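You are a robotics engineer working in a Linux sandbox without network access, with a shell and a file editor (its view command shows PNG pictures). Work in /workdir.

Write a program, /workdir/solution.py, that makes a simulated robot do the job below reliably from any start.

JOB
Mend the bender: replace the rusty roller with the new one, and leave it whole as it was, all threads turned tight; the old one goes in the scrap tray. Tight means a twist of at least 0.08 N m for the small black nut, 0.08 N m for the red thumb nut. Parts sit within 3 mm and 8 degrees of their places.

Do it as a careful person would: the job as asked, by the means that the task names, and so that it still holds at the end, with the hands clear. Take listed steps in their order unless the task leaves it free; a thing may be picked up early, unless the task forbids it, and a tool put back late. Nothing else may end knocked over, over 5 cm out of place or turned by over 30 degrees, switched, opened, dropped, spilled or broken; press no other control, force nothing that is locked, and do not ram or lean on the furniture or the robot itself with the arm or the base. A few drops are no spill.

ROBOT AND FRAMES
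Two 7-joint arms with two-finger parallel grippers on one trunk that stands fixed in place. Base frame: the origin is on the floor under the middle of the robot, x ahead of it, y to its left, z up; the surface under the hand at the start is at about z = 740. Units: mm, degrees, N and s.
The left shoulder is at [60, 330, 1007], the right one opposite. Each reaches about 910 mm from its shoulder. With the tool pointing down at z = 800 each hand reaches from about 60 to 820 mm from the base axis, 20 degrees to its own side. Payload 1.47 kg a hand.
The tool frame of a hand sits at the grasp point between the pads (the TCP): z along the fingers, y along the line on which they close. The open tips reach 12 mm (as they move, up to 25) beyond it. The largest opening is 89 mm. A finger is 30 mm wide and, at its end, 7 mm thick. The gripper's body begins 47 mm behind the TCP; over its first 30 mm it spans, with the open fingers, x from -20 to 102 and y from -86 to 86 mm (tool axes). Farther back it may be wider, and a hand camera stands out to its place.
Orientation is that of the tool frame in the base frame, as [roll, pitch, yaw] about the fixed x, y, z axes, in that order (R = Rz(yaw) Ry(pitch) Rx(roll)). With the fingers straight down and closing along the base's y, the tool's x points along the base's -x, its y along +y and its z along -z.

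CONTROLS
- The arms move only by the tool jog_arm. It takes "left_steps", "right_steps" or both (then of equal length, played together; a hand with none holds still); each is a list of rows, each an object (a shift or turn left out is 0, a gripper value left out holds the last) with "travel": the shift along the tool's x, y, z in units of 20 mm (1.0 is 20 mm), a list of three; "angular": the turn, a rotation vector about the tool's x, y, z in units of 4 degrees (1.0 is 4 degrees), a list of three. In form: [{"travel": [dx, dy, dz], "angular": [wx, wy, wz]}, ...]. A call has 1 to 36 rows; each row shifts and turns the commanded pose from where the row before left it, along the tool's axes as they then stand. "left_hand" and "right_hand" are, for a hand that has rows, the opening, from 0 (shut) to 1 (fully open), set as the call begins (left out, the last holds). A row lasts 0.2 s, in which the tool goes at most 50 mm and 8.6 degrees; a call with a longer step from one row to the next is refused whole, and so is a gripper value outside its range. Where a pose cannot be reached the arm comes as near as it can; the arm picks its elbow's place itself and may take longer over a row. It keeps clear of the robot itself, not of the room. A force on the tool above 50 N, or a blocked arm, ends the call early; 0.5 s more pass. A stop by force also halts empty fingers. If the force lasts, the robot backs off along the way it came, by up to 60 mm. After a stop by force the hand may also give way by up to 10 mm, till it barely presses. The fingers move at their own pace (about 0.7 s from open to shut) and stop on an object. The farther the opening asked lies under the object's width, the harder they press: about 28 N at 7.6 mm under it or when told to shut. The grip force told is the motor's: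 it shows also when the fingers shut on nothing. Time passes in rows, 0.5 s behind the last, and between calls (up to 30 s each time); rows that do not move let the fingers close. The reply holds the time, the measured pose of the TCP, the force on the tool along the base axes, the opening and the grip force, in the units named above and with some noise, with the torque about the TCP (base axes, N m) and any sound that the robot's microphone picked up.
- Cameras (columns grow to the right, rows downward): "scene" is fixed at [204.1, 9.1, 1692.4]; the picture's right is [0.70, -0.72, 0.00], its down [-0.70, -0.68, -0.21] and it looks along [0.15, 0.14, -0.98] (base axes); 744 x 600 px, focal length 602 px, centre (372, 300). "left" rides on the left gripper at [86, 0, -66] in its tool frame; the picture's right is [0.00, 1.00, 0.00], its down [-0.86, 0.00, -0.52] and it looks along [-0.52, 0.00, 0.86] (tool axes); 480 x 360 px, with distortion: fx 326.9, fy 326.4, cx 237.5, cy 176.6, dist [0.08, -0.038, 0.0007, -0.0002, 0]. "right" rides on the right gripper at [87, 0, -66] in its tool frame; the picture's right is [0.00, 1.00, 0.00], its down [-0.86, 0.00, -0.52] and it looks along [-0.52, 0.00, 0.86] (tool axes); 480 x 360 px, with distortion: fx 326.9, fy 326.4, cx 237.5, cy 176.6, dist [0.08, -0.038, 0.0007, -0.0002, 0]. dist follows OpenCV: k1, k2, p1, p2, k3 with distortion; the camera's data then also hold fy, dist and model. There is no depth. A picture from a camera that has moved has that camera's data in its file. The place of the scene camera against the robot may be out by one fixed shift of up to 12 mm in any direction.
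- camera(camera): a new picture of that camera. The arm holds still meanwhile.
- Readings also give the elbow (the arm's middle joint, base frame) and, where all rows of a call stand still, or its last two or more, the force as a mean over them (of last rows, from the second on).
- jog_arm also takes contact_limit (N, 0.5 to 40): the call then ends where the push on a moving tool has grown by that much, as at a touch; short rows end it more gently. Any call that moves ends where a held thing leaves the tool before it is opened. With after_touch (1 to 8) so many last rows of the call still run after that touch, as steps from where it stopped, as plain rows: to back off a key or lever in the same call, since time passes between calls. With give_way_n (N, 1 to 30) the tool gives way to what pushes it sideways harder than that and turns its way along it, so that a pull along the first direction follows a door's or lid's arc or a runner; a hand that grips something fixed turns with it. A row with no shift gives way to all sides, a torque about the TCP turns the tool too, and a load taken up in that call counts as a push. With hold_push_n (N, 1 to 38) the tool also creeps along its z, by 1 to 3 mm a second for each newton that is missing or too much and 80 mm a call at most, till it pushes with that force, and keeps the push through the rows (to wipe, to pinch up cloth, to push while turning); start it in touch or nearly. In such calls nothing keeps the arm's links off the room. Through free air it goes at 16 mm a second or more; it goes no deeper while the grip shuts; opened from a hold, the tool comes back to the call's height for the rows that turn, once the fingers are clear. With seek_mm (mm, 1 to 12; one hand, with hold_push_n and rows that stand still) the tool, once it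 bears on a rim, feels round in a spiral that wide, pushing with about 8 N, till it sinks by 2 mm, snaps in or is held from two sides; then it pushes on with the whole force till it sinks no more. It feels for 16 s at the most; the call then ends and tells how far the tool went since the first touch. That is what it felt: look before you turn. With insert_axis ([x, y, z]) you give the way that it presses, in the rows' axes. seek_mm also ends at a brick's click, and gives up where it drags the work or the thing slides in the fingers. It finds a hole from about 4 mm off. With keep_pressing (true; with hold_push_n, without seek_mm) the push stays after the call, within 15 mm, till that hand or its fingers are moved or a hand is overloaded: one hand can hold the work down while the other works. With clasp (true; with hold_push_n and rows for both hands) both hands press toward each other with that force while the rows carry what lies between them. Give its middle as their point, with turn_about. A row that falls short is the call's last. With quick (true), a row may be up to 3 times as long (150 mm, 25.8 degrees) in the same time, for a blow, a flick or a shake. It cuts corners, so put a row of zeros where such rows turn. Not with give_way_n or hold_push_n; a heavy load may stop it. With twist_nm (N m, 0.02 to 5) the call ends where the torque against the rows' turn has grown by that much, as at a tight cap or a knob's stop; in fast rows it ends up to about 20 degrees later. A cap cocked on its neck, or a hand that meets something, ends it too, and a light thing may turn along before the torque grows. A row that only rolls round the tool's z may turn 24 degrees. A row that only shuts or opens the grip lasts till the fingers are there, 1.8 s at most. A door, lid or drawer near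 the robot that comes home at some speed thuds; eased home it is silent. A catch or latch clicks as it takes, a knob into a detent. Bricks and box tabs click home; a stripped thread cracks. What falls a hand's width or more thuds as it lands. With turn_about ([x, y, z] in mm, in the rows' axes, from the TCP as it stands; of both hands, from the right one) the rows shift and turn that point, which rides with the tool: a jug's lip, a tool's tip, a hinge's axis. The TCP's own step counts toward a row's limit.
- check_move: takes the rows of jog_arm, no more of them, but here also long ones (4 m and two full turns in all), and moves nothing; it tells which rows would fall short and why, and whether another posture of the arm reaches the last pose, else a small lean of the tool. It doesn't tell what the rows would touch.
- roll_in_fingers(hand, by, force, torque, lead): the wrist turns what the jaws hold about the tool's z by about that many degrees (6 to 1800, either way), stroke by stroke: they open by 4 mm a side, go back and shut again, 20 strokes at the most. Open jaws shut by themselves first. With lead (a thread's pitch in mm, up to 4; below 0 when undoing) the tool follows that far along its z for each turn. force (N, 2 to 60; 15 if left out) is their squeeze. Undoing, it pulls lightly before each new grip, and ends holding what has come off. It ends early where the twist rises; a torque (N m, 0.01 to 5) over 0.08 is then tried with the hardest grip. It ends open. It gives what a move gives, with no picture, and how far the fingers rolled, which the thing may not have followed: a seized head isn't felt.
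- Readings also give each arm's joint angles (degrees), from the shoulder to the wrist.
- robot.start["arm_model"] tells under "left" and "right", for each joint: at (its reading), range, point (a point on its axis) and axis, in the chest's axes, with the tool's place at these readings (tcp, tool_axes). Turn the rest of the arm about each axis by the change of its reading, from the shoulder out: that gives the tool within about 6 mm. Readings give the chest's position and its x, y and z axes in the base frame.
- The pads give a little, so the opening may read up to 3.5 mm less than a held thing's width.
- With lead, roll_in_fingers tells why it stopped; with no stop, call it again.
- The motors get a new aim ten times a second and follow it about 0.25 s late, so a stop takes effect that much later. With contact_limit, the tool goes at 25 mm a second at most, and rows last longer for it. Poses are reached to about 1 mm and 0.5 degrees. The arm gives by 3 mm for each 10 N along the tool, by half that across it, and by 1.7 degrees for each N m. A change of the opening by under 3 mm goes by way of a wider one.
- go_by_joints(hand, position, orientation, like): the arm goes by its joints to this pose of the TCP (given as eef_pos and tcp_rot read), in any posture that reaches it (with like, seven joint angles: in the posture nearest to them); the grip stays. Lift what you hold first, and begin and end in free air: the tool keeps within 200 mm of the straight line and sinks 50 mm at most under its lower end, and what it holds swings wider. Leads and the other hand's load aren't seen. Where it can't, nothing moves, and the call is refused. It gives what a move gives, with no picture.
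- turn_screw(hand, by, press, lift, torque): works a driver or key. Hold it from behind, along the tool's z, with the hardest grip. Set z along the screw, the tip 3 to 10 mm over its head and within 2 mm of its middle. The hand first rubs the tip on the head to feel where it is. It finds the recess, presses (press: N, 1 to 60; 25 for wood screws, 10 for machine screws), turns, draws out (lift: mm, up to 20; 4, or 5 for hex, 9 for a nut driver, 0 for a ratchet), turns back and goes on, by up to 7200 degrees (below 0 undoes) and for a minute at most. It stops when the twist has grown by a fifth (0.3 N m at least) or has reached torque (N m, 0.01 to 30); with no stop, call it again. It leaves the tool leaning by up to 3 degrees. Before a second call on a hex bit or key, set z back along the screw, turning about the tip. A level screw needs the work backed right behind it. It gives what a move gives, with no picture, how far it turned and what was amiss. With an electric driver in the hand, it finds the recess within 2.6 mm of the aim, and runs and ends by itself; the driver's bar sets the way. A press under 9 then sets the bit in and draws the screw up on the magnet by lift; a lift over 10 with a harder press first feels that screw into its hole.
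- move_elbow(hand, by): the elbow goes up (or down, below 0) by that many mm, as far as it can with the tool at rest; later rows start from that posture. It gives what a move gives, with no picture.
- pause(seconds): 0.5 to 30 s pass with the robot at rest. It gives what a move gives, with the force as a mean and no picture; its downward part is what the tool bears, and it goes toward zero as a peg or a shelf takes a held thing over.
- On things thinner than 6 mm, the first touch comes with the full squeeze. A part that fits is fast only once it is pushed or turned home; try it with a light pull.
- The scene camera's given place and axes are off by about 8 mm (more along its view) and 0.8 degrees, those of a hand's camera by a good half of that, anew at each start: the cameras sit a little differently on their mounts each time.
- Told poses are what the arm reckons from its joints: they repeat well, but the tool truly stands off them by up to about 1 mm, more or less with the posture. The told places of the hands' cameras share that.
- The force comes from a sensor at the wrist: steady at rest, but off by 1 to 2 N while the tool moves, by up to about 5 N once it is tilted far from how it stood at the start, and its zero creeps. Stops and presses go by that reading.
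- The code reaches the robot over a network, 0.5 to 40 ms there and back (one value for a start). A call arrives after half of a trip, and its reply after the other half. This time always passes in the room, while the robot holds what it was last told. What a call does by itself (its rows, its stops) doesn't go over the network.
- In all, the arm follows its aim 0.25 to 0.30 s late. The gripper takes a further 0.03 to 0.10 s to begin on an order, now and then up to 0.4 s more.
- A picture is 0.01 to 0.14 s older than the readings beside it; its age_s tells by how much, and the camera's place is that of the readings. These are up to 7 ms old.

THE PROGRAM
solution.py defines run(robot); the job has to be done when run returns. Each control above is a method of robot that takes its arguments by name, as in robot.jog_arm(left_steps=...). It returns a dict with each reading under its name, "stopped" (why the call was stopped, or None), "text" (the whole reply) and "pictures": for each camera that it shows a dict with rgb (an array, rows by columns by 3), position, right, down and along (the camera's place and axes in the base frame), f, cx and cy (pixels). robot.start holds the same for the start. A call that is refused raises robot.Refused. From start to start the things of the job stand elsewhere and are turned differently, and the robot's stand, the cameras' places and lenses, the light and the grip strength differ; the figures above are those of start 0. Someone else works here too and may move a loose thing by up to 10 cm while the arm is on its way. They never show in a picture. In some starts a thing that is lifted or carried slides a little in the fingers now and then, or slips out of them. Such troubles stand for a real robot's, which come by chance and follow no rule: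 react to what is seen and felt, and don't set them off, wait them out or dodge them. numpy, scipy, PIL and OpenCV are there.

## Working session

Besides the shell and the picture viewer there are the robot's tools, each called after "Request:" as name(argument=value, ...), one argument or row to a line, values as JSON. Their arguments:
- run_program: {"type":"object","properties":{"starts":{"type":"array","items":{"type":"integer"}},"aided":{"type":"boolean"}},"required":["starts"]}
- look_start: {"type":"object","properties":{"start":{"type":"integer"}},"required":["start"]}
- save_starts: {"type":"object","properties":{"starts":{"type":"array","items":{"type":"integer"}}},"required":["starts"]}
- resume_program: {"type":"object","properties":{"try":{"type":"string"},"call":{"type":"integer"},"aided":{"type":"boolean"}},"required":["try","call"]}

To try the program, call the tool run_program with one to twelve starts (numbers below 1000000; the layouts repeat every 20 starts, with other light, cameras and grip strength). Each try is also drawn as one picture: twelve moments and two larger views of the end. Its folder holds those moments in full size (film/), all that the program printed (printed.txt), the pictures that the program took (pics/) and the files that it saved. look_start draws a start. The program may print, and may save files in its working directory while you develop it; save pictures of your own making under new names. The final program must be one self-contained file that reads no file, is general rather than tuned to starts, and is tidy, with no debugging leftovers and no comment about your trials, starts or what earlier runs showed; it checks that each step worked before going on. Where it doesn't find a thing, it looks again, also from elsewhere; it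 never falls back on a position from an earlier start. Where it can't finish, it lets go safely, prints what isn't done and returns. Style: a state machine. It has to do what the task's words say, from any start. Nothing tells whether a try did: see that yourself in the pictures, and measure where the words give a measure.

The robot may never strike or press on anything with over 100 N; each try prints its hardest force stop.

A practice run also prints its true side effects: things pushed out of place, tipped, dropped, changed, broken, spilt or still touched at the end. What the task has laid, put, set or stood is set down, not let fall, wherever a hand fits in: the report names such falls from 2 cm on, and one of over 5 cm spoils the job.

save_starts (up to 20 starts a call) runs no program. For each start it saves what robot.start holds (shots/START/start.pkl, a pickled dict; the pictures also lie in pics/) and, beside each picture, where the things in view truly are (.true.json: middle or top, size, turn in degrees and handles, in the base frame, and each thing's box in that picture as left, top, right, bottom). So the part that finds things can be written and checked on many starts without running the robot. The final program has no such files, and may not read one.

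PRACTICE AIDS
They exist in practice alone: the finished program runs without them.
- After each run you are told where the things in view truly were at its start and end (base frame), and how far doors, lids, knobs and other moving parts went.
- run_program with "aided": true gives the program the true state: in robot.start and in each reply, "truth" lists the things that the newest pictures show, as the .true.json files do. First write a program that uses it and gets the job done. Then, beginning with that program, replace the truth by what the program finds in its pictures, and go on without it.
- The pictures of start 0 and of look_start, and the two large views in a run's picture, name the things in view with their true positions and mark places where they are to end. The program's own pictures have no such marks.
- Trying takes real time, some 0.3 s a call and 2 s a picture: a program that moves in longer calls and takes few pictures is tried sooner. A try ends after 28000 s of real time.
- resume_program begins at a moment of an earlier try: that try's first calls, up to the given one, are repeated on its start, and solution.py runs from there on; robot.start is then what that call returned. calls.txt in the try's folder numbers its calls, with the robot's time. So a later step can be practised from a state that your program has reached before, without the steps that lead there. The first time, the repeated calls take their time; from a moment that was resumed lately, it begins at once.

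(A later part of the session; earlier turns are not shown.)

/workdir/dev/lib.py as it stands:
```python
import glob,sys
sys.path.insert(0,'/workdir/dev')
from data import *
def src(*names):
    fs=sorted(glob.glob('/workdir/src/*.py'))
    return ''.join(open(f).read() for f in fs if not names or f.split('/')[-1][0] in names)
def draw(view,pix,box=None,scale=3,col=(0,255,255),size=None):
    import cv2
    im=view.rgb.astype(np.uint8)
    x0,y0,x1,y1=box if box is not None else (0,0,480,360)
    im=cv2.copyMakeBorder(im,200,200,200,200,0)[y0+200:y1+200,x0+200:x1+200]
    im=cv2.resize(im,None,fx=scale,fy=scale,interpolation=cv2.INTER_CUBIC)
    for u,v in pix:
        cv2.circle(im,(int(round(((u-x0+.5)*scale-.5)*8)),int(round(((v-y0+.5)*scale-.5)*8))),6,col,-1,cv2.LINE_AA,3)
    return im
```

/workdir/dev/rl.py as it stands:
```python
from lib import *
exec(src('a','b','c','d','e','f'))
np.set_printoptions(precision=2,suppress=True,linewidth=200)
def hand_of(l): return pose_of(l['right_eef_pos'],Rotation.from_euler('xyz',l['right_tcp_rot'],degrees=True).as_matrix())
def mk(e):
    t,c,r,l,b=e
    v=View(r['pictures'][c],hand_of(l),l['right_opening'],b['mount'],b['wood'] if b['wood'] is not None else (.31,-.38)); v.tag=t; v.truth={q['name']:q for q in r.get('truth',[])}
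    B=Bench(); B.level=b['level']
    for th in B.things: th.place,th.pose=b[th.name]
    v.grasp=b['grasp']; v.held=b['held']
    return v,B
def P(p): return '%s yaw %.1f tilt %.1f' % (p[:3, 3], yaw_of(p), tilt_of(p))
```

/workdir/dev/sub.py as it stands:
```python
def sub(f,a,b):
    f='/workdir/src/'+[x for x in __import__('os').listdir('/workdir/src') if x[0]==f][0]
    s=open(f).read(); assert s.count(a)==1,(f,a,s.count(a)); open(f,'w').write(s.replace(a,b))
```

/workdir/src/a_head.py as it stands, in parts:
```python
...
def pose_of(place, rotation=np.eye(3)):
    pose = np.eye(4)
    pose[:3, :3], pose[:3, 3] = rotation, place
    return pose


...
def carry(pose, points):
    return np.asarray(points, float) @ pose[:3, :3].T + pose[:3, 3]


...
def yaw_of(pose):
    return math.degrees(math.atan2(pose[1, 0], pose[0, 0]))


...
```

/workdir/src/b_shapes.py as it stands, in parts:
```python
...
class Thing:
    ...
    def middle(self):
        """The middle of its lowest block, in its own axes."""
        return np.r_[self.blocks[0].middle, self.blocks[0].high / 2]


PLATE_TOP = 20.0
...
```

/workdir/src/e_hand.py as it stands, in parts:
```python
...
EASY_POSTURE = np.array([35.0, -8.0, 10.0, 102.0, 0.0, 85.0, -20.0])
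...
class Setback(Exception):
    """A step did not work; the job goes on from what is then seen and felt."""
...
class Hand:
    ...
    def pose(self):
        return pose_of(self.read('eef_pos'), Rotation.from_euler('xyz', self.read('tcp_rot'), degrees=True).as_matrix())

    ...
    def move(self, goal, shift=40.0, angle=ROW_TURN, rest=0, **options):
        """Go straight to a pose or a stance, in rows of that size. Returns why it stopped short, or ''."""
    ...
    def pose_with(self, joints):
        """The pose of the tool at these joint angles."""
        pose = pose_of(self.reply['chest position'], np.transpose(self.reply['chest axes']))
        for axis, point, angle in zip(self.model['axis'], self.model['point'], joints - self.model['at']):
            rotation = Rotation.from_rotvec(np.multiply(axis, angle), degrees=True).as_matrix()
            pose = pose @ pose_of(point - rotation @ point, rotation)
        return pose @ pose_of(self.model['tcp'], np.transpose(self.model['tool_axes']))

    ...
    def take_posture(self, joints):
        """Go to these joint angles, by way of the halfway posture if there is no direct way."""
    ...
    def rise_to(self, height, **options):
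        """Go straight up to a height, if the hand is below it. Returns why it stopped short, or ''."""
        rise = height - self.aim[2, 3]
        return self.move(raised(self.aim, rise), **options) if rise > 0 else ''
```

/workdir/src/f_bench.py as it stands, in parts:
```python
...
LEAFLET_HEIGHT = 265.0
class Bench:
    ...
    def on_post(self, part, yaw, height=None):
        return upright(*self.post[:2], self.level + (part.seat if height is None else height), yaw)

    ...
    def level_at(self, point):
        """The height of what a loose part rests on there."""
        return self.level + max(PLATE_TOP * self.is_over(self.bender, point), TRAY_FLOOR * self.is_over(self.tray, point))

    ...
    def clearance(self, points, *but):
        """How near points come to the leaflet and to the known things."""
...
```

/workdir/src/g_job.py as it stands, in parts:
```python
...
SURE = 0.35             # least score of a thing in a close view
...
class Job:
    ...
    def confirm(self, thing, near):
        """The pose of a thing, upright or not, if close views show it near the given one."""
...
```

```bash
cd /workdir; sed -n 350,700p src/g_job.py; cat dev/build.sh; cat dev/inject.py; cat dev/sub.py
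```

```text
        self.part = self.wanted()
        if self.part:
            return self.take
        return self.inspect if self.nut_tight else self.screw_on

    def recover(self):
        """After a setback: find out what the fingers hold, and get clear of the work."""
        hand, bench = self.hand, self.bench
        if self.nut_level is None:
            return self.park_left_arm
        if self.held and hand.holds(self.held):
            rise = bench.level + POST_TOP + 8 - (hand.pose @ self.grasp)[2, 3]
            if rise > 0:
                self.good_grasp = False
                if hand.move(raised(hand.aim, rise), shift=4, contact_limit=10):
                    self.let_go('lost')
        elif self.held:
            self.let_go('lost')
        if not self.held:
            hand.rise_to(bench.level + 120, shift=4, contact_limit=10)
        if hand.is_wound_up or not self.held:
            self.unwind()
        return self.decide

    def search(self):
        thing, bench = self.part, self.bench
        self.hand.rise_to(bench.level + 150)
        self.hand.grip(FULL_OPENING)
        searches = [self.search_table]
        if thing.seat and thing.pose is not None:
            searches.insert(gap(thing.pose[:3, 3], bench.post) > 40, self.search_post)
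        for search in searches:
            pose = search(thing)
            if pose is not None:
                bench.note(thing, pose)
                return self.decide
        self.vain_searches += 1
        if self.vain_searches == MOST_VAIN_SEARCHES:
            return self.give_up
        raise Setback(f'the {thing.name} is not to be seen')

    def search_post(self, part):
        bench = self.bench
        self.travel(self.choose(camera_aimed_at(bench.post + [0, -10, 60], 190, yaw) for yaw in (-30, -90)))
        turns = range(-45, 45, 6) if part.period == 90 else range(-90, 90, 4)
        pose, score = self.seen_on_post(self.look_at_post(), part, np.arange(part.seat, THREAD_START + 2, 2.5), turns)
        if score > SURE + 0.1:
            return bench.on_post(part, yaw_of(pose), pose[2, 3] - bench.level)
        lowest = PLATE_TOP if part is bench.crank else part.seat + 8
        return self.confirm(part, bench.on_post(part, yaw_of(part.pose), lowest))

    def search_table(self, thing):
        tried = []
        for views in self.searching_views(thing):
            found = [sighting for view in views for sighting in self.bench.sightings(view, thing)]
            for pose, score in sorted(found, key=lambda sighting: -sighting[1])[:4]:
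                if score > 0.15 and all(gap(pose[:3, 3], place) > 12 for place in tried):
                    tried.append(pose[:3, 3])
                    pose = self.confirm(thing, pose)
                    if pose is not None:
                        return pose
        return None

    def searching_views(self, thing):
        x, y = self.bench.post[:2]
        yield self.overview if thing.pose is None else [self.look_down_at(*thing.pose[:2, 3], 300)]
        for ahead, aside in [(0, 0), (0, -200), (0, 200), (170, -120), (170, 120), (-80, -100), (-80, 100)]:
            yield [self.look_down_at(x + ahead, y + aside, 420)]

    def close_views(self, point, distance):
        """Views of a point from two sides, as far as the arm gets there."""
        outward = self.hand.bearing(point) - 180
        lean = np.interp(gap(point, self.hand.shoulder), [480, 750], [0, 35])
        for side in [(outward - 20, lean), (outward, lean + 10)], [(outward + 70, 0), (outward + 45, lean)]:
            try:
                yield self.look_from(self.choose(camera_aimed_at(point, distance + more, *way)
                                                 for more in (0, 50, 120) for way in side))
            except Setback as setback:
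                print(f'no close view from one side: {setback}')

    def confirm(self, thing, near):
        """The pose of a thing, upright or not, if close views show it near the given one."""
        bench, others = self.bench, self.bench.bodies(thing)
        views = list(self.close_views(carry(near, thing.middle), 260 if thing is bench.tray else 190))
        found = [settle(view, thing, near, 12, FINE_TURNS if thing.period else [0], others) for view in views]
        poses = [pose for pose, score in found if score > SURE]
        if poses and (thing is bench.tray or len(poses) == len(views) and gap(poses[0][:3, 3], poses[-1][:3, 3]) < 2.5):
            return poses[0]
        if len(views) < 2 or thing is bench.tray:
            return None
        pose, score = tumbled(views, thing, near, others)
        if score < SURE + 0.03:
            return None
        level = bench.level_at(carry(pose, thing.middle))
        height = level if abs(pose[2, 3] - level) < 4 else pose[2, 3]
        return pose if tilt_of(pose) > ASKEW else upright(*pose[:2, 3], height, yaw_of(pose))

    # ------------------------------------------------------------ states: handling the parts

    def take(self):
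        part, bench, hand = self.part, self.bench, self.hand
        opening, on_post = part.width + PLAY, part in bench.stack
        for _ in range(4):
            grip = self.choose(self.grips_of(part), opening, 4, but=[part, *(bench.stack if on_post else [])])
            self.travel(raised(grip, max(30, CRUISE - part.hold[1])), opening)
            if on_post and not part.is_askew:
                self.sees_on_post(self.look_at_post(), part)
            elif not self.sees(self.look(), part) and not part.is_askew:
                bench.lose(part)
                return self.decide
            grip = min(self.grips_of(part), key=lambda option: unlikeness(option, grip))
            if gap(grip[:3, 3], hand.aim[:3, 3]) < 3 and np.abs(grip - hand.aim)[:3, :3].max() < 0.1:
                break
        hand.go(raised(grip, hand.aim[2, 3] - grip[2, 3] - 5))
        self.close_on(part, grip)
        return self.lift

    def lift(self):
        part, bench, hand = self.held, self.bench, self.hand
        rise = bench.level + OVER_POST - (hand.pose @ self.grasp)[2, 3] if part in bench.stack else 12
        bench.lose(part)
        part.place = 'hand'
        hand.go(raised(hand.aim, max(rise, 1)), shift=5, contact_limit=15)
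        return self.decide

    def unscrew(self):
        self.nut_tight = False
        self.grip_nut(-90)
        for _ in range(6):
            if 'come off' in self.roll_nut(-1080):
                self.held, self.good_grasp = self.bench.nut, False
                return self.lift
        raise Setback('the thumb nut does not come off')

    def grip_nut(self, yaw):
        nut = self.bench.nut
        self.travel(raised(grip_of(nut, upright(*nut.pose[:3, 3], yaw)), 30), nut.width + PLAY)
        self.look_at_post()
        grip = grip_of(nut, upright(*nut.pose[:3, 3], yaw))
        self.hand.go(raised(grip, 22))
        self.close_on(nut, grip)
        self.held = None

    def roll_nut(self, angle, **options):
        """Roll the thumb nut along its thread. Returns why that stopped; if it did not, the hand keeps up with it."""
        bench, hand, nut = self.bench, self.hand, self.bench.nut
        stopped = hand.use('roll_in_fingers', by=angle, lead=math.copysign(PITCH, angle), **options)
        if not stopped:
            height = nut.pose[2, 3] - bench.level - hand.reply['fingers rolled'] / 360 * PITCH
            nut.pose = bench.on_post(nut, 0, np.clip(height, nut.seat, THREAD_START))
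            hand.go(raised(hand.aim, grip_of(nut, nut.pose)[2, 3] - hand.aim[2, 3]), shift=2)
        return stopped

    def put_aside(self):
        """Set the held part down on bare wood; where it meets something too early, try another place."""
        part, bench, hand = self.held, self.bench, self.hand
        spare, too_high = hand_skin(part.width + PLAY + 16), None

        def is_roomy(pose):
            return bench.clearance(np.vstack([carry(grip_of(part, pose), spare), carry(pose, part.skin)]), part) > 10

        def grip_at(pose):
            *_, yaw, _, lean = hand.stance_for(pose @ np.linalg.inv(self.grasp))
            return self.resting(hand_axes(yaw, np.clip(lean, -28, 50)), np.r_[carry(pose, part.middle)[:2], bench.level])

        for _ in range(6):
            places = itertools.islice(filter(is_roomy, bench.free_places(part, hand.shoulder)), 60)
            grip = self.choose(map(grip_at, places), part.width + PLAY)
            if bench.shows_bare(self.look_from(raised(grip, 30)), grip @ self.grasp, part):
                early = self.touch_down(grip)
                if early < 8 or too_high is not None and abs(early - too_high) < 3:
                    self.leave('loose')
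                    return self.decide
                too_high = early
            bench.strike_out(carry(grip @ self.grasp, part.skin))
        raise Setback(f'there is no free place for the {part.name}')

    def scrap(self):
        bench, hand, tray = self.bench, self.hand, self.bench.tray
        for _ in range(4):
            floor = tray.pose[:3, 3] + [0, 0, TRAY_FLOOR]
            grip = self.choose((self.resting(hand_axes(hand.bearing(floor) - 180 + side, lean), floor)
                                for lean in (0, 12, 22, 32, 42) for side in (0, 25, -25, 50, -50)), but=[tray])
            view = self.look_from(raised(grip, 60))
            if not self.sees(view, tray):
                found = sightings(view, tray, bench.level, floor, 140, bench.bodies(tray))
                if not found or found[0][1] < SURE:
                    tray.place = 'lost'
                    return self.decide
                tray.pose = found[0][0]
            tray.place = 'loose'
            if gap(tray.pose[:3, 3], floor) < 12:
                break
        hand.go(raised(grip, 22), shift=4, contact_limit=4)
        if self.touch_down(grip) > 12:
            raise Setback('the rusty roller does not get down in the tray')
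        self.leave('tray')
        return self.decide

    def tighten_guides(self):
        bench, hand = self.bench, self.hand
        for guide in GUIDES:
            nut = carry(bench.bender.pose, [*guide, GUIDE_NUT_FOOT + 1.5 + tip_reach(GUIDE_NUT_WIDTH)])
            radial = math.degrees(math.atan2(*(nut - bench.post)[1::-1]))
            yaw = min((radial, radial - 180), key=lambda angle: abs(wrap(angle + 90)))
            start = pose_of(nut, hand_axes(yaw + 12))
            self.travel(raised(start, 25), GUIDE_NUT_WIDTH + 10)
            for _ in range(40):
                hand.go(start, shift=4, contact_limit=6)
                hand.grip(0)
                if abs(hand.opening - GUIDE_NUT_WIDTH) > 3:
                    hand.grip(GUIDE_NUT_WIDTH + 10)
                    raise Setback('the fingers did not close on a small black nut')
                tight = self.twist(24, GUIDE_TWIST)
                hand.grip(GUIDE_NUT_WIDTH + 10)
                if tight:
                    break
            else:
                raise Setback('a small black nut does not get tight')
        self.guides_tight = True
        return self.decide

    def put_on(self):
        part, bench, hand = self.held, self.bench, self.hand
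        seat = THREAD_START if part is bench.nut else part.seat

        def grip_at(height, peck=np.zeros(3), twist=0.0):
            return shifted(bench.on_post(part, bench.crank_yaw + twist, height), peck) @ np.linalg.inv(self.grasp)

        if not hand.wrist_allows(grip_at(seat)):
            self.good_grasp = False
            return self.decide
        self.travel(grip_at(OVER_POST))
        grasp, share = self.seen_in_hand(self.look_at_post())
        if share < SURE or np.linalg.norm((grasp - self.grasp)[:3, 3]) > 1.4:
            self.good_grasp = False
            raise Setback(f'the {part.name} has slid in the fingers')
        self.grasp = grasp
        twists = itertools.cycle([0, 3, -3] if part is bench.crank else [0])
        height, home = POST_TOP, grip_at(seat)[2, 3]
        for peck, twist in zip(PECKS, twists):
            hand.go(grip_at(height + 2.5, peck, twist), shift=2)
            for limit in (7, 11):
                hand.move(raised(hand.aim, home - 1.5 - hand.aim[2, 3]), shift=1.5, give_way_n=1, contact_limit=limit)
                if not hand.holds(part):
                    raise Setback(f'the {part.name} has left the fingers')
                if hand.pose[2, 3] < home + 1.5:
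                    return self.start_thread if part is bench.nut else self.leave_on_post
            height = seat + hand.pose[2, 3] - home
        raise Setback(f'the {part.name} does not go on the post')

    def leave_on_post(self):
        part, bench, hand = self.held, self.bench, self.hand
        self.let_go('post')
        part.pose = bench.on_post(part, yaw_of(part.pose))
        bench.stack.append(part)
        hand.go(raised(hand.aim, 40), shift=15, rest=2)
        if not self.sees_on_post(self.look_at_post(), part):
            bench.lose(part)
        return self.decide

    def start_thread(self):
        """Turn the thumb nut under a light push till it no longer lifts off."""
        bench, hand, nut = self.bench, self.hand, self.bench.nut
        for _ in range(4):
            here = hand.stance
            last = hand.bearing(here) + WRIST_MIDDLE - WRIST_RANGE + 10
            hand.move(np.r_[here[:3], last, 0, 0], hold_push_n=4)
            here = hand.stance
            if hand.move(here + [0, 0, 3.5, 0, 0, 0], shift=0.5, contact_limit=4):
                self.let_go('post')
                nut.pose = bench.on_post(nut, 0, THREAD_START - 0.5)
                bench.stack.append(nut)
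                return self.screw_on
            hand.move(here, shift=0.7, contact_limit=4)
            hand.grip(nut.width + PLAY)
            hand.go(here + [0, 0, 0, 240, 0, 0])
            hand.grip(0)
        raise Setback('the thumb nut does not take to its thread')

    def screw_on(self):
        bench, hand, nut = self.bench, self.hand, self.bench.nut
        self.grip_nut(-40)
        if not any('torque' in self.roll_nut(1800, torque=NUT_TWIST) for _ in range(4)):
            print('the thumb nut turns without getting tight')
            return self.unscrew
        hand.go(raised(hand.aim, 25), shift=15)
        rise = self.feel_nut() - self.nut_level
        nut.pose = bench.on_post(nut, 0, nut.seat + max(rise, 0))
        if rise > 1.8:
            print('the thumb nut binds before it is home')
            return self.unscrew
        self.grip_nut(-60)
        self.nut_tight = self.twist(15, NUT_TWIST)
        hand.grip(nut.width + PLAY)
        hand.go(raised(hand.aim, 30), shift=15)
        return self.decide

    # ------------------------------------------------------------ states: the end

    def inspect(self):
        """Look at the finished bender and into the tray."""
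        bench = self.bench
        for yaw in (-20, -160, -90):
            self.travel(camera_aimed_at(bench.post + [0, -20, 50], 200, yaw), FULL_OPENING)
            view = self.look_at_post()
            if all(self.sees_on_post(view, part) for part in (bench.crank, bench.nut)) and self.stack_is_right():
                break
        else:
            raise Setback('the bender does not look as it did')
        if self.confirm(bench.rusty, upright(*bench.rusty.pose[:2, 3], bench.level + TRAY_FLOOR)) is None:
            bench.rusty.place = bench.tray.place = 'lost'
            return self.decide
        return self.withdraw

    def withdraw(self):
        self.travel(pose_of(self.bench.post + [-60, -100, 330], hand_axes(-90)), FULL_OPENING)
        print('The bender is mended and the rusty roller is in the scrap tray.')

    def give_up(self):
        """Set down what is held, get clear, and tell what is left to do."""
        bench, hand = self.bench, self.hand
        try:
            if self.held:
                self.put_aside()
        except (Setback, self.robot.Refused):
            if hand.holds(self.held or bench.nut):
                hand.move(raised(hand.aim, bench.level + 20 - hand.aim[2, 3]), shift=2, contact_limit=3)
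        hand.grip(hand.opening + 10)
        hand.rise_to(bench.level + 250, shift=5, contact_limit=10)
        left = [f'the {part.name} is not on the post' for part in bench.goal if part not in bench.stack]
        left += ['the rusty roller is not in the tray'] * (bench.rusty.place != 'tray')
        left += ['the small black nuts are not checked'] * (not self.guides_tight)
        left += ['the thumb nut is not tight'] * (not self.nut_tight)
        print('Not done:', '; '.join(left or ['the result is not checked']))


def run(robot):
    Job(robot).run()
cd /workdir; cat src/*.py > solution.py; [ "$1" = final ] || cat dev/wrap.py >> solution.py; [ "$1" = inject ] && cat dev/inject.py >> solution.py; python3 -c "import solution" && rm -f out.txt; wc -l solution.py


# ======================= development fault injection (not part of the final program)
import random
_DROPS = 0.4
_plain = _Spy.__getattr__
def _injecting(s, name):
    call = _plain(s, name)
    if name != 'jog_arm': return call
    def jog(**kw):
        j = s.job
        if 'rng' not in s.__dict__:
            s.rng = random.Random(int(np.asarray(s.start['pictures']['scene']['rgb']).sum())); s.due = None; s.carried = None; s.drops = 0
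        if j.held is None or j.held.place != 'hand':
            s.carried = None; return call(**kw)
        if s.carried is None:
            s.carried = 0.0; s.due = s.rng.uniform(25, 170) if s.rng.random() < _DROPS and s.drops < 4 else None
        rows = kw.get('right_steps', [])
        for i, row in enumerate(rows):
            s.carried += 20 * np.linalg.norm(row.get('travel', [0, 0, 0]))
            if s.due and s.carried > s.due and not {'give_way_n', 'hold_push_n'} & set(kw) and s.state in ('lift', 'put_aside', 'scrap', 'put_on') and ('contact_limit' not in kw or s.state == 'lift'):
                s.due = None; s.drops += 1
                _log('!! INJECT', j.held.name, s.state)
                if i: call(**dict(kw, right_steps=rows[:i]))
                call(**dict(kw, right_steps=rows[i:i + 1], right_hand=(j.held.width + 3.5) / 88.8))
                r = dict(call(right_steps=[{}], right_hand=0.0)); r['stopped'] = 'the held thing left the tool'
                t = s.r.camera(camera='scene'); s.note(t)
                return r
        return call(**kw)
    return jog
_Spy.__getattr__ = _injecting
def sub(f,a,b):
    f='/workdir/src/'+[x for x in __import__('os').listdir('/workdir/src') if x[0]==f][0]
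    s=open(f).read(); assert s.count(a)==1,(f,a,s.count(a)); open(f,'w').write(s.replace(a,b))
```

```bash
cd /workdir; cat dev/o.sh; sh dev/o.sh 022_start18 INJECT 40 1 | cut -c1-260 | head -70; cat dev/t12.py
```

```text
# usage: o.sh run from-pattern nlines [nth]
awk -v pat="$2" -v nth="${4:-1}" '$0~pat{c++} c>=nth' runs/$1/out.txt | sed -e 's/stopped in row \([0-9]*\) (right hand): the /r\1 /' -e "s/'//g" -e 's/  */ /g' -e 's/\[right hand out of reach.*//' -e 's/force on the tool changed by as much.*/TOUCH/' | grep -v "#[0-9]* move 0" | cut -c1-170 | head -$3
!! INJECT white spacer put_aside
 #84 jog_ 1 t284 [370.5 25.3 856.9 -89.7 0.2 -0.1] F [-0.3, 0.5, -0.3] Mz 0.0 op 21.1 J7 -35.3 
 TRUTH white spacer [371.0, 26.0, 835.0] 29.0 tilt 2 [830.0, 841.0]
 #85 jog_ 1 t286 [388.3 31.8 854.2 -89.7 0.2 -0.1] F [-0.3, 0.2, 0.1] Mz -0.01 op 24.5 J7 -34.9 {right_hand: 0.28} 
 TRUTH white spacer [429.0, 62.0, 745.0] 161.0 tilt 180 [740.0, 750.0]
 #86 jog_ 1 t287 [388.3 31.7 854.2 -89.7 0.2 -0.1] F [-0.5, 0.1, -0.1] Mz 0.0 op 0.0 J7 -34.9 {right_hand: 0.0} 
!! put_aside: the held thing left the tool
STATE recover white spacer cpu 12
 #87 jog_ 1 t288 [388.2 31.7 854.2 -89.7 0.2 -0.1] F [-0.8, 0.3, 0.0] Mz 0.0 op 36.0 J7 -34.9 {right_hand: 0.4} 
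 #88 jog_ 2 t289 [388.2 31.8 860. -89.7 0.2 -0.1] F [-0.1, 0.1, -0.1] Mz -0.01 op 36.0 J7 -35.3 {contact_limit: 10} 
 #89 jog_ 11 t292 [ 387.4 31.8 1073.7 -89.7 0.2 -0.1] F [-0.1, -0.2, -0.3] Mz -0.01 op 36.0 J7 -41.4 
 #90 go_b 0 t293 [ 369.3 -18.2 1111.6 -115.4 -1.5 0.4] F [-0.1, 0.4, -0.5] Mz -0.01 op 36.0 J7 -19.9 
STATE search white spacer cpu 12
 #92 jog_ 1 t295 [ 369.4 -18.4 1111.6 -115.2 -1.6 0.4] F [0.1, 0.3, -0.2] Mz 0.0 op 88.8 J7 -20.1 {right_hand: 1.0} 
 #94 jog_ 14 t298 [341.7 15.1 896.1 -30. 0.2 -0.2] F [-0.2, 0.4, 0.1] Mz 0.0 op 88.8 J7 -98.9 
 #95 pic 19
 look_at_post [352.84 19.17 739.9 ] yaw 0.2 tilt 0.0
 seen_on_post white spacer [352.87 19.25 796.4 ] yaw -89.7 tilt 0.0 q 0.23
 #97 jog_ 19 t303 [ 363.9 25. 906.4 -150. -0. -0.1] F [0.0, 0.1, -0.5] Mz -0.01 op 88.8 J7 19.9 
 #98 pic 20
 #100 jog_ 14 t306 [346.4 29.3 906.8 -60. -0.1 -0.1] F [0.4, -0.1, 0.1] Mz -0.01 op 88.8 J7 -67.9 
 #101 pic 21
 settle white spacer [363.08 26.4 804.6 ] yaw -89.7 tilt 0.0 q 0.26
 settle white spacer [347.09 29.32 804.6 ] yaw -89.7 tilt 0.0 q 0.38
STATE take white spacer cpu 18
 #104 jog_ 7 t314 [354.5 22.3 856.9 -89.9 0.1 -0.2] F [-0.1, 0.2, -0.5] Mz 0.0 op 36.0 J7 -38.3 {right_hand: 0.4} 
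 #105 pic 22
 look_at_post [352.29 19.13 739.9 ] yaw 0.1 tilt 0.0
 seen_on_post white spacer [352.34 19.17 785.96] yaw -89.1 tilt 0.0 q 0.28
 #106 jog_ 1 t315 [353.8 21.6 851.7 -89.9 0.1 -0.3] F [-0.3, 0.0, -0.2] Mz -0.01 op 36.0 J7 -38.2 
 #107 jog_ 10 t318 [354.2 21.8 814.1 -89.9 0.2 -0.3] F [0.1, -0.2, -0.3] Mz -0.01 op 36.0 J7 -38.0 {contact_limit: 5} 
 #108 jog_ 1 t318 [353. 21.9 814. -89.8 0.3 -0.3] F [-2.8, 0.1, 0.9] Mz -0.01 op 25.9 J7 -38.1 {right_hand: 0.0} 
 #109 jog_ 1 t319 [354.6 21.9 813.9 -89.8 0. 0.1] F [0.1, 0.3, -0.4] Mz 0.0 op 35.5 J7 -38.2 {right_hand: 0.4} 
!! take: the fingers did not get round the white spacer
STATE recover white spacer cpu 18
 #110 jog_ 12 t322 [354.4 22.3 860.9 -89.8 0. 0.1] F [-0.1, 0.1, -0.1] Mz 0.0 op 35.5 J7 -39.1 {contact_limit: 10} 
 #111 jog_ 11 t325 [ 354.6 22. 1075.4 -89.8 0. 0.1] F [0.0, 0.1, 0.1] Mz 0.0 op 35.5 J7 -40.7 
 #112 go_b 0 t326 [ 369. -18.6 1111.8 -115.2 -1.5 0.4] F [0.0, 0.1, 0.0] Mz -0.01 op 35.5 J7 -19.7 
STATE search white spacer cpu 18
 #114 jog_ 1 t328 [ 369.1 -18.3 1111.6 -115.1 -1.5 0.4] F [0.1, 0.3, -0.1] Mz 0.0 op 88.8 J7 -19.8 {right_hand: 1.0} 
# tumbled() on logged pairs of close views
from rl import *
import sys,time
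from lib import draw
for run in sys.argv[1:]:
    L=load('runs/'+run); done=set()
    for i in range(len(L)-1):
        if L[i][0]!='search' or L[i+1][0]!='search': continue
        (v,B),(w,_)=mk(L[i]),mk(L[i+1])
        if max(v.hand[2,3],w.hand[2,3])>930: continue
        th=next((t for t in B.things if t.place=='lost'),None)
        if th is None or th.name not in v.truth or th.name not in w.truth or th is B.tray: continue
        T=v.truth[th.name]; key=(th.name,tuple(T['centre']))
        aim=v.camera[:3,3]+v.camera[:3,2]*190
        if gap(aim,T['centre'])>45 or (key,i//25) in done: continue
        done.add((key,i//25))
        near=next((max(B.sightings(x,th),key=lambda s:s[1]-gap(carry(s[0],th.middle),T['centre'])/40,default=None) for x in [mk(L[j])[0] for j in range(i,0,-1) if L[j][3]['right_eef_pos'][2]>930][:1]))
        if near is None: print(run,i,th.name,'no candidate',T['centre'],T['tilt']); continue
        t=time.time(); pose,q=tumbled([v,w],th,near[0],B.bodies(th))
        sk=carry(np.eye(4),th.skin); mid=(sk.min(0)+sk.max(0))/2
        print(run,i,th.name,'near',near[0][:3,3].round(),'q %.2f'%near[1],'->',carry(pose,mid).round(1),'tilt %.0f q %.2f'%(tilt_of(pose),q),'truth',T['centre'],T['tilt'],'%.0fs'%(time.time()-t))
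```

```bash
cd /workdir; cat dev/wrap.py; tail -30 runs/022_start4/out.txt | cut -c1-250
```

```text
# ======================= development wrapper (not part of the final program)
import builtins, pickle, time, traceback
_out = open('out.txt', 'w')
def _log(*a): builtins.print(*a, file=_out, flush=True)
_seen = set()
def print(*a):
    _log('!!', *a); t = str(' '.join(map(str, a)))[:110]
    if t[:30] not in _seen: _seen.add(t[:30]); builtins.print(t)
np.set_printoptions(precision=2, suppress=True, linewidth=200)
class _Spy:
    def __init__(s, robot):
        s.r = robot; s.start = robot.start; s.Refused = robot.Refused; s.last = robot.start; s.log = []; s.T = {}; s.state = ''; s.n = 0; s.job = None
        s.note(robot.start)
    def note(s, r):
        for t in r.get('truth', []):
            o = s.T.get(t['name'])
            if 'centre' in t and 'yaw' in t and not any(k in t['name'] for k in ('blue', 'black', 'brass')):
                if o and (np.abs(np.subtract(o['centre'], t['centre'])).max() > 1 or abs(o['yaw'] - t['yaw']) > 2 or abs(o['tilt'] - t['tilt']) > 2):
                    _log('      TRUTH', t['name'], t['centre'], t['yaw'], 'tilt', t['tilt'], t['foot_top_z'])
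                    s.T[t['name']] = t
                elif not o: s.T[t['name']] = t
    def __getattr__(s, name):
        def call(**kw):
            r = getattr(s.r, name)(**kw); s.n += 1
            if name == 'camera':
                j = s.job
                belief = {t.name: (t.place, None if t.pose is None else t.pose.copy()) for t in j.bench.things}
                belief.update(mount=j.mount.copy(), wood=j.wood, level=j.bench.level, grasp=None if j.grasp is None else j.grasp.copy(), held=j.held and j.held.name)
                s.log.append((s.state, kw['camera'], r, {k: v for k, v in s.last.items() if k not in ('pictures', 'truth', 'arm_model')}, belief))
                _log('   #%d pic %d' % (s.n, len(s.log) - 1))
            elif name != 'check_move':
                s.last = r
                h = kw.get('hand') or ('left' if 'left_steps' in kw else 'right')
                opts = {k: (round(v, 2) if isinstance(v, float) else v) for k, v in kw.items() if not k.endswith('steps') and k not in ('hand', 'position', 'orientation', 'like')}
                rpy = r[h + '_tcp_rot']; st = stance_of(pose_of(r[h + '_eef_pos'], Rotation.from_euler('xyz', rpy, degrees=True).as_matrix()), -130)
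                extra = [l for l in r['text'].split('\n') if any(k in l for k in ('leant', 'ound', 'short', 'rolled', 'out of'))]
                _log('   #%d %s %s t%.0f' % (s.n, name[:4], len(kw.get(h + '_steps', [])), r['time_s']), st.round(1), 'F', r[h + '_force'], 'Mz', r[h + '_moment'][2], 'op', r[h + '_opening'], 'J7', r[h + '_joint angles'][6], opts or '', (r['stopped'] or '')[:75], extra or '')
            elif 'short' in r['text']: _log('   #%d check' % s.n, r['text'][-110:])
            s.note(r)
            return r
        return call
def _trace(cls, name, show=None):
    f = getattr(cls, name)
    def g(self, *a, **k):
        if show is None:
            self.robot.state = name; _log('STATE', name, self.part and self.part.name, 'cpu %.0f' % time.process_time())
            try: return f(self, *a, **k)
            except (Setback, self.robot.Refused): raise
            except Exception: _log(traceback.format_exc()); raise
        r = f(self, *a, **k); _log('     ', name, show(self, a, r)); return r
    g.__name__ = name
    setattr(cls, name, g)
def _p(p): return '%s yaw %.1f tilt %.1f' % (p[:3, 3], yaw_of(p), tilt_of(p))
for _n in 'park_left_arm find_bender survey measure_bender recover search take lift unscrew put_aside scrap tighten_guides put_on leave_on_post start_thread screw_on inspect withdraw give_up turn_crank stand_up'.split():
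    if hasattr(Job, _n): _trace(Job, _n)
_trace(Job, 'seen_on_post', lambda s, a, r: '%s %s q %.2f' % (a[1].name, _p(r[0]), r[1]))
_trace(Job, 'seen_in_hand', lambda s, a, r: '%s %s (was %s) q %.2f' % (s.held.name, r[0][:3, 3], s.grasp[:3, 3], r[1]))
_trace(Job, 'look_at_post', lambda s, a, r: _p(s.bench.bender.pose))
def _spy_fn(name, show):
    f = globals()[name]
    def g(*a, **k):
        r = f(*a, **k)
        if traceback.extract_stack(limit=2)[0].name != '<listcomp>' and traceback.extract_stack(limit=2)[0].name != 'sightings': _log('     ', name, show(a, r))
        return r
    globals()[name] = g
_spy_fn('settle', lambda a, r: '%s %s q %.2f' % (a[1].name, _p(r[0]), r[1]))
_spy_fn('sightings', lambda a, r: a[1].name + ' ' + '; '.join('%s q %.2f' % (p[:3, 3].round(), q) for p, q in r[:4]))
_spy_fn('calibrated', lambda a, r: '%s q %.2f mount %s' % (_p(r[0]), r[1], a[0][0].mount[:3, 3]))
def run(robot):
    spy = _Spy(robot); spy.job = job = Job(spy)
    try: job.run()
    finally:
        pickle.dump(spy.log, open('log.pkl', 'wb')); _log('END cpu %.0f setbacks %d' % (time.process_time(), job.setbacks))
!! recover: the arm fell short
STATE recover rusty roller cpu 49
   #197 jog_ 8 t444 [ 209.   312.3  923.4 -103.3    0.2   40.5] F [0.2, -0.6, 0.0] Mz 0.02 op 88.8 J7 -5.8   ['right hand out of reach, approached as far as the arm can: row 1 (row 1: the arm would meet the other arm; short by 19.0 mm and 0.0 degrees
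!! recover: the arm fell short
STATE recover rusty roller cpu 49
   #198 jog_ 8 t444 [ 209.   312.3  923.4 -103.3    0.2   40.5] F [0.0, -0.3, -0.1] Mz 0.0 op 88.8 J7 -5.8   ['right hand out of reach, approached as far as the arm can: row 1 (row 1: the arm would meet the other arm; short by 19.0 mm and 0.0 degrees
!! recover: the arm fell short
STATE recover rusty roller cpu 49
   #199 jog_ 8 t445 [ 209.   312.3  923.4 -103.3    0.2   40.5] F [0.0, -0.2, -0.1] Mz -0.01 op 88.8 J7 -5.8   ['right hand out of reach, approached as far as the arm can: row 1 (row 1: the arm would meet the other arm; short by 19.0 mm and 0.0 degre
!! recover: the arm fell short
STATE recover rusty roller cpu 49
   #200 jog_ 8 t446 [ 209.   312.3  923.4 -103.3    0.2   40.5] F [0.0, -0.3, 0.0] Mz 0.0 op 88.8 J7 -5.8   ['right hand out of reach, approached as far as the arm can: row 1 (row 1: the arm would meet the other arm; short by 19.0 mm and 0.0 degrees)
!! recover: the arm fell short
STATE recover rusty roller cpu 49
   #201 jog_ 8 t447 [ 209.   312.3  923.4 -103.3    0.2   40.5] F [0.0, -0.4, 0.0] Mz 0.0 op 88.8 J7 -5.8   ['right hand out of reach, approached as far as the arm can: row 1 (row 1: the arm would meet the other arm; short by 19.0 mm and 0.0 degrees)
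!! recover: the arm fell short
STATE recover rusty roller cpu 49
   #202 jog_ 8 t447 [ 209.   312.3  923.4 -103.3    0.2   40.5] F [-0.3, -0.4, 0.3] Mz -0.02 op 88.8 J7 -5.8   ['right hand out of reach, approached as far as the arm can: row 1 (row 1: the arm would meet the other arm; short by 19.0 mm and 0.0 degre
!! recover: the arm fell short
STATE recover rusty roller cpu 49
   #203 jog_ 8 t448 [ 209.   312.3  923.4 -103.3    0.2   40.5] F [-0.1, -0.5, 0.2] Mz -0.01 op 88.8 J7 -5.8   ['right hand out of reach, approached as far as the arm can: row 1 (row 1: the arm would meet the other arm; short by 19.0 mm and 0.0 degre
!! recover: the arm fell short
STATE recover rusty roller cpu 49
   #204 jog_ 8 t449 [ 209.   312.3  923.4 -103.3    0.2   40.5] F [0.0, -0.2, 0.1] Mz -0.01 op 88.8 J7 -5.8   ['right hand out of reach, approached as far as the arm can: row 1 (row 1: the arm would meet the other arm; short by 19.0 mm and 0.0 degree
!! recover: the arm fell short
STATE give_up rusty roller cpu 49
   #205 jog_ 1 t450 [ 209.   312.3  923.4 -103.3    0.2   40.5] F [-0.3, -0.3, 0.2] Mz -0.03 op 88.8 J7 -5.8 {'right_hand': 1.0}  
   #206 jog_ 14 t450 [ 208.9  312.5  924.6 -103.2    0.2   40.5] F [0.0, -0.4, 0.0] Mz 0.0 op 88.8 J7 -5.7 {'contact_limit': 10}  ['right hand out of reach, approached as far as the arm can: row 1 (row 1: the arm would meet the other arm; short by 4.
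!! Not done: the new roller is not on the post; the crank is not on the post; the white spacer is not on the post; the red thumb nut is not on the post; the rusty roller is not in the tray; the small black nuts are not checked; the thumb nut is not t
END cpu 49 setbacks 20
```

```bash
cd /workdir; cat > /tmp/e1.py <<'EOF'
import sys; sys.path.insert(0,'/workdir/dev')
from sub import sub
sub('g','''        stopped = self.hand.rise_to(self.bench.level + LEAFLET_HEIGHT + 70, shift=20)
        if self.hand.pose[2, 3] < self.bench.level + 200:
            raise Setback(stopped)
        self.hand.take_posture(EASY_POSTURE)
''','''        hand, level = self.hand, self.bench.level
        hand.rise_to(level + LEAFLET_HEIGHT + 70, shift=20)
        if hand.pose[2, 3] < level + 200:
            hand.move(pose_of(hand.pose_with(EASY_POSTURE)[:3, 3], hand.aim[:3, :3]), shift=5, contact_limit=5)
        if hand.pose[2, 3] < level + 200:
            raise Setback('the hand does not get clear of the table')
        hand.take_posture(EASY_POSTURE)
''')
sub('g','''        lowest = PLATE_TOP if part is bench.crank else part.seat + 8
        return self.confirm(part, bench.on_post(part, yaw_of(part.pose), lowest))
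''','''        return self.confirm(part, bench.on_post(part, yaw_of(part.pose), PLATE_TOP)) if part is bench.crank else None
''')
sub('g','''        if score < SURE + 0.03:
            return None
        level = bench.level_at(carry(pose, thing.middle))
''','''        middle = carry(pose, thing.middle)
        if score < SURE + 0.03 or bench.clearance(middle[None], bench.bender) < 0:
            return None
        level = bench.level_at(middle)
''')
EOF
python3 /tmp/e1.py; grep -n "self.confirm(" src/g_job.py; sh dev/build.sh
```

```text
401:        return self.confirm(part, bench.on_post(part, yaw_of(part.pose), PLATE_TOP)) if part is bench.crank else None
410:                    pose = self.confirm(thing, pose)
663:        if self.confirm(bench.rusty, upright(*bench.rusty.pose[:2, 3], bench.level + TRAY_FLOOR)) is None:
1666 solution.py
```

```bash
cd /workdir; python3 - <<'EOF'
import sys; sys.path.insert(0,'/workdir/dev')
from sub import sub
sub('g','bench.clearance(middle[None], bench.bender) < 0','bench.clearance(middle[None], thing, bench.bender) < 0')
EOF
sh dev/build.sh
```

```text
1666 solution.py
```

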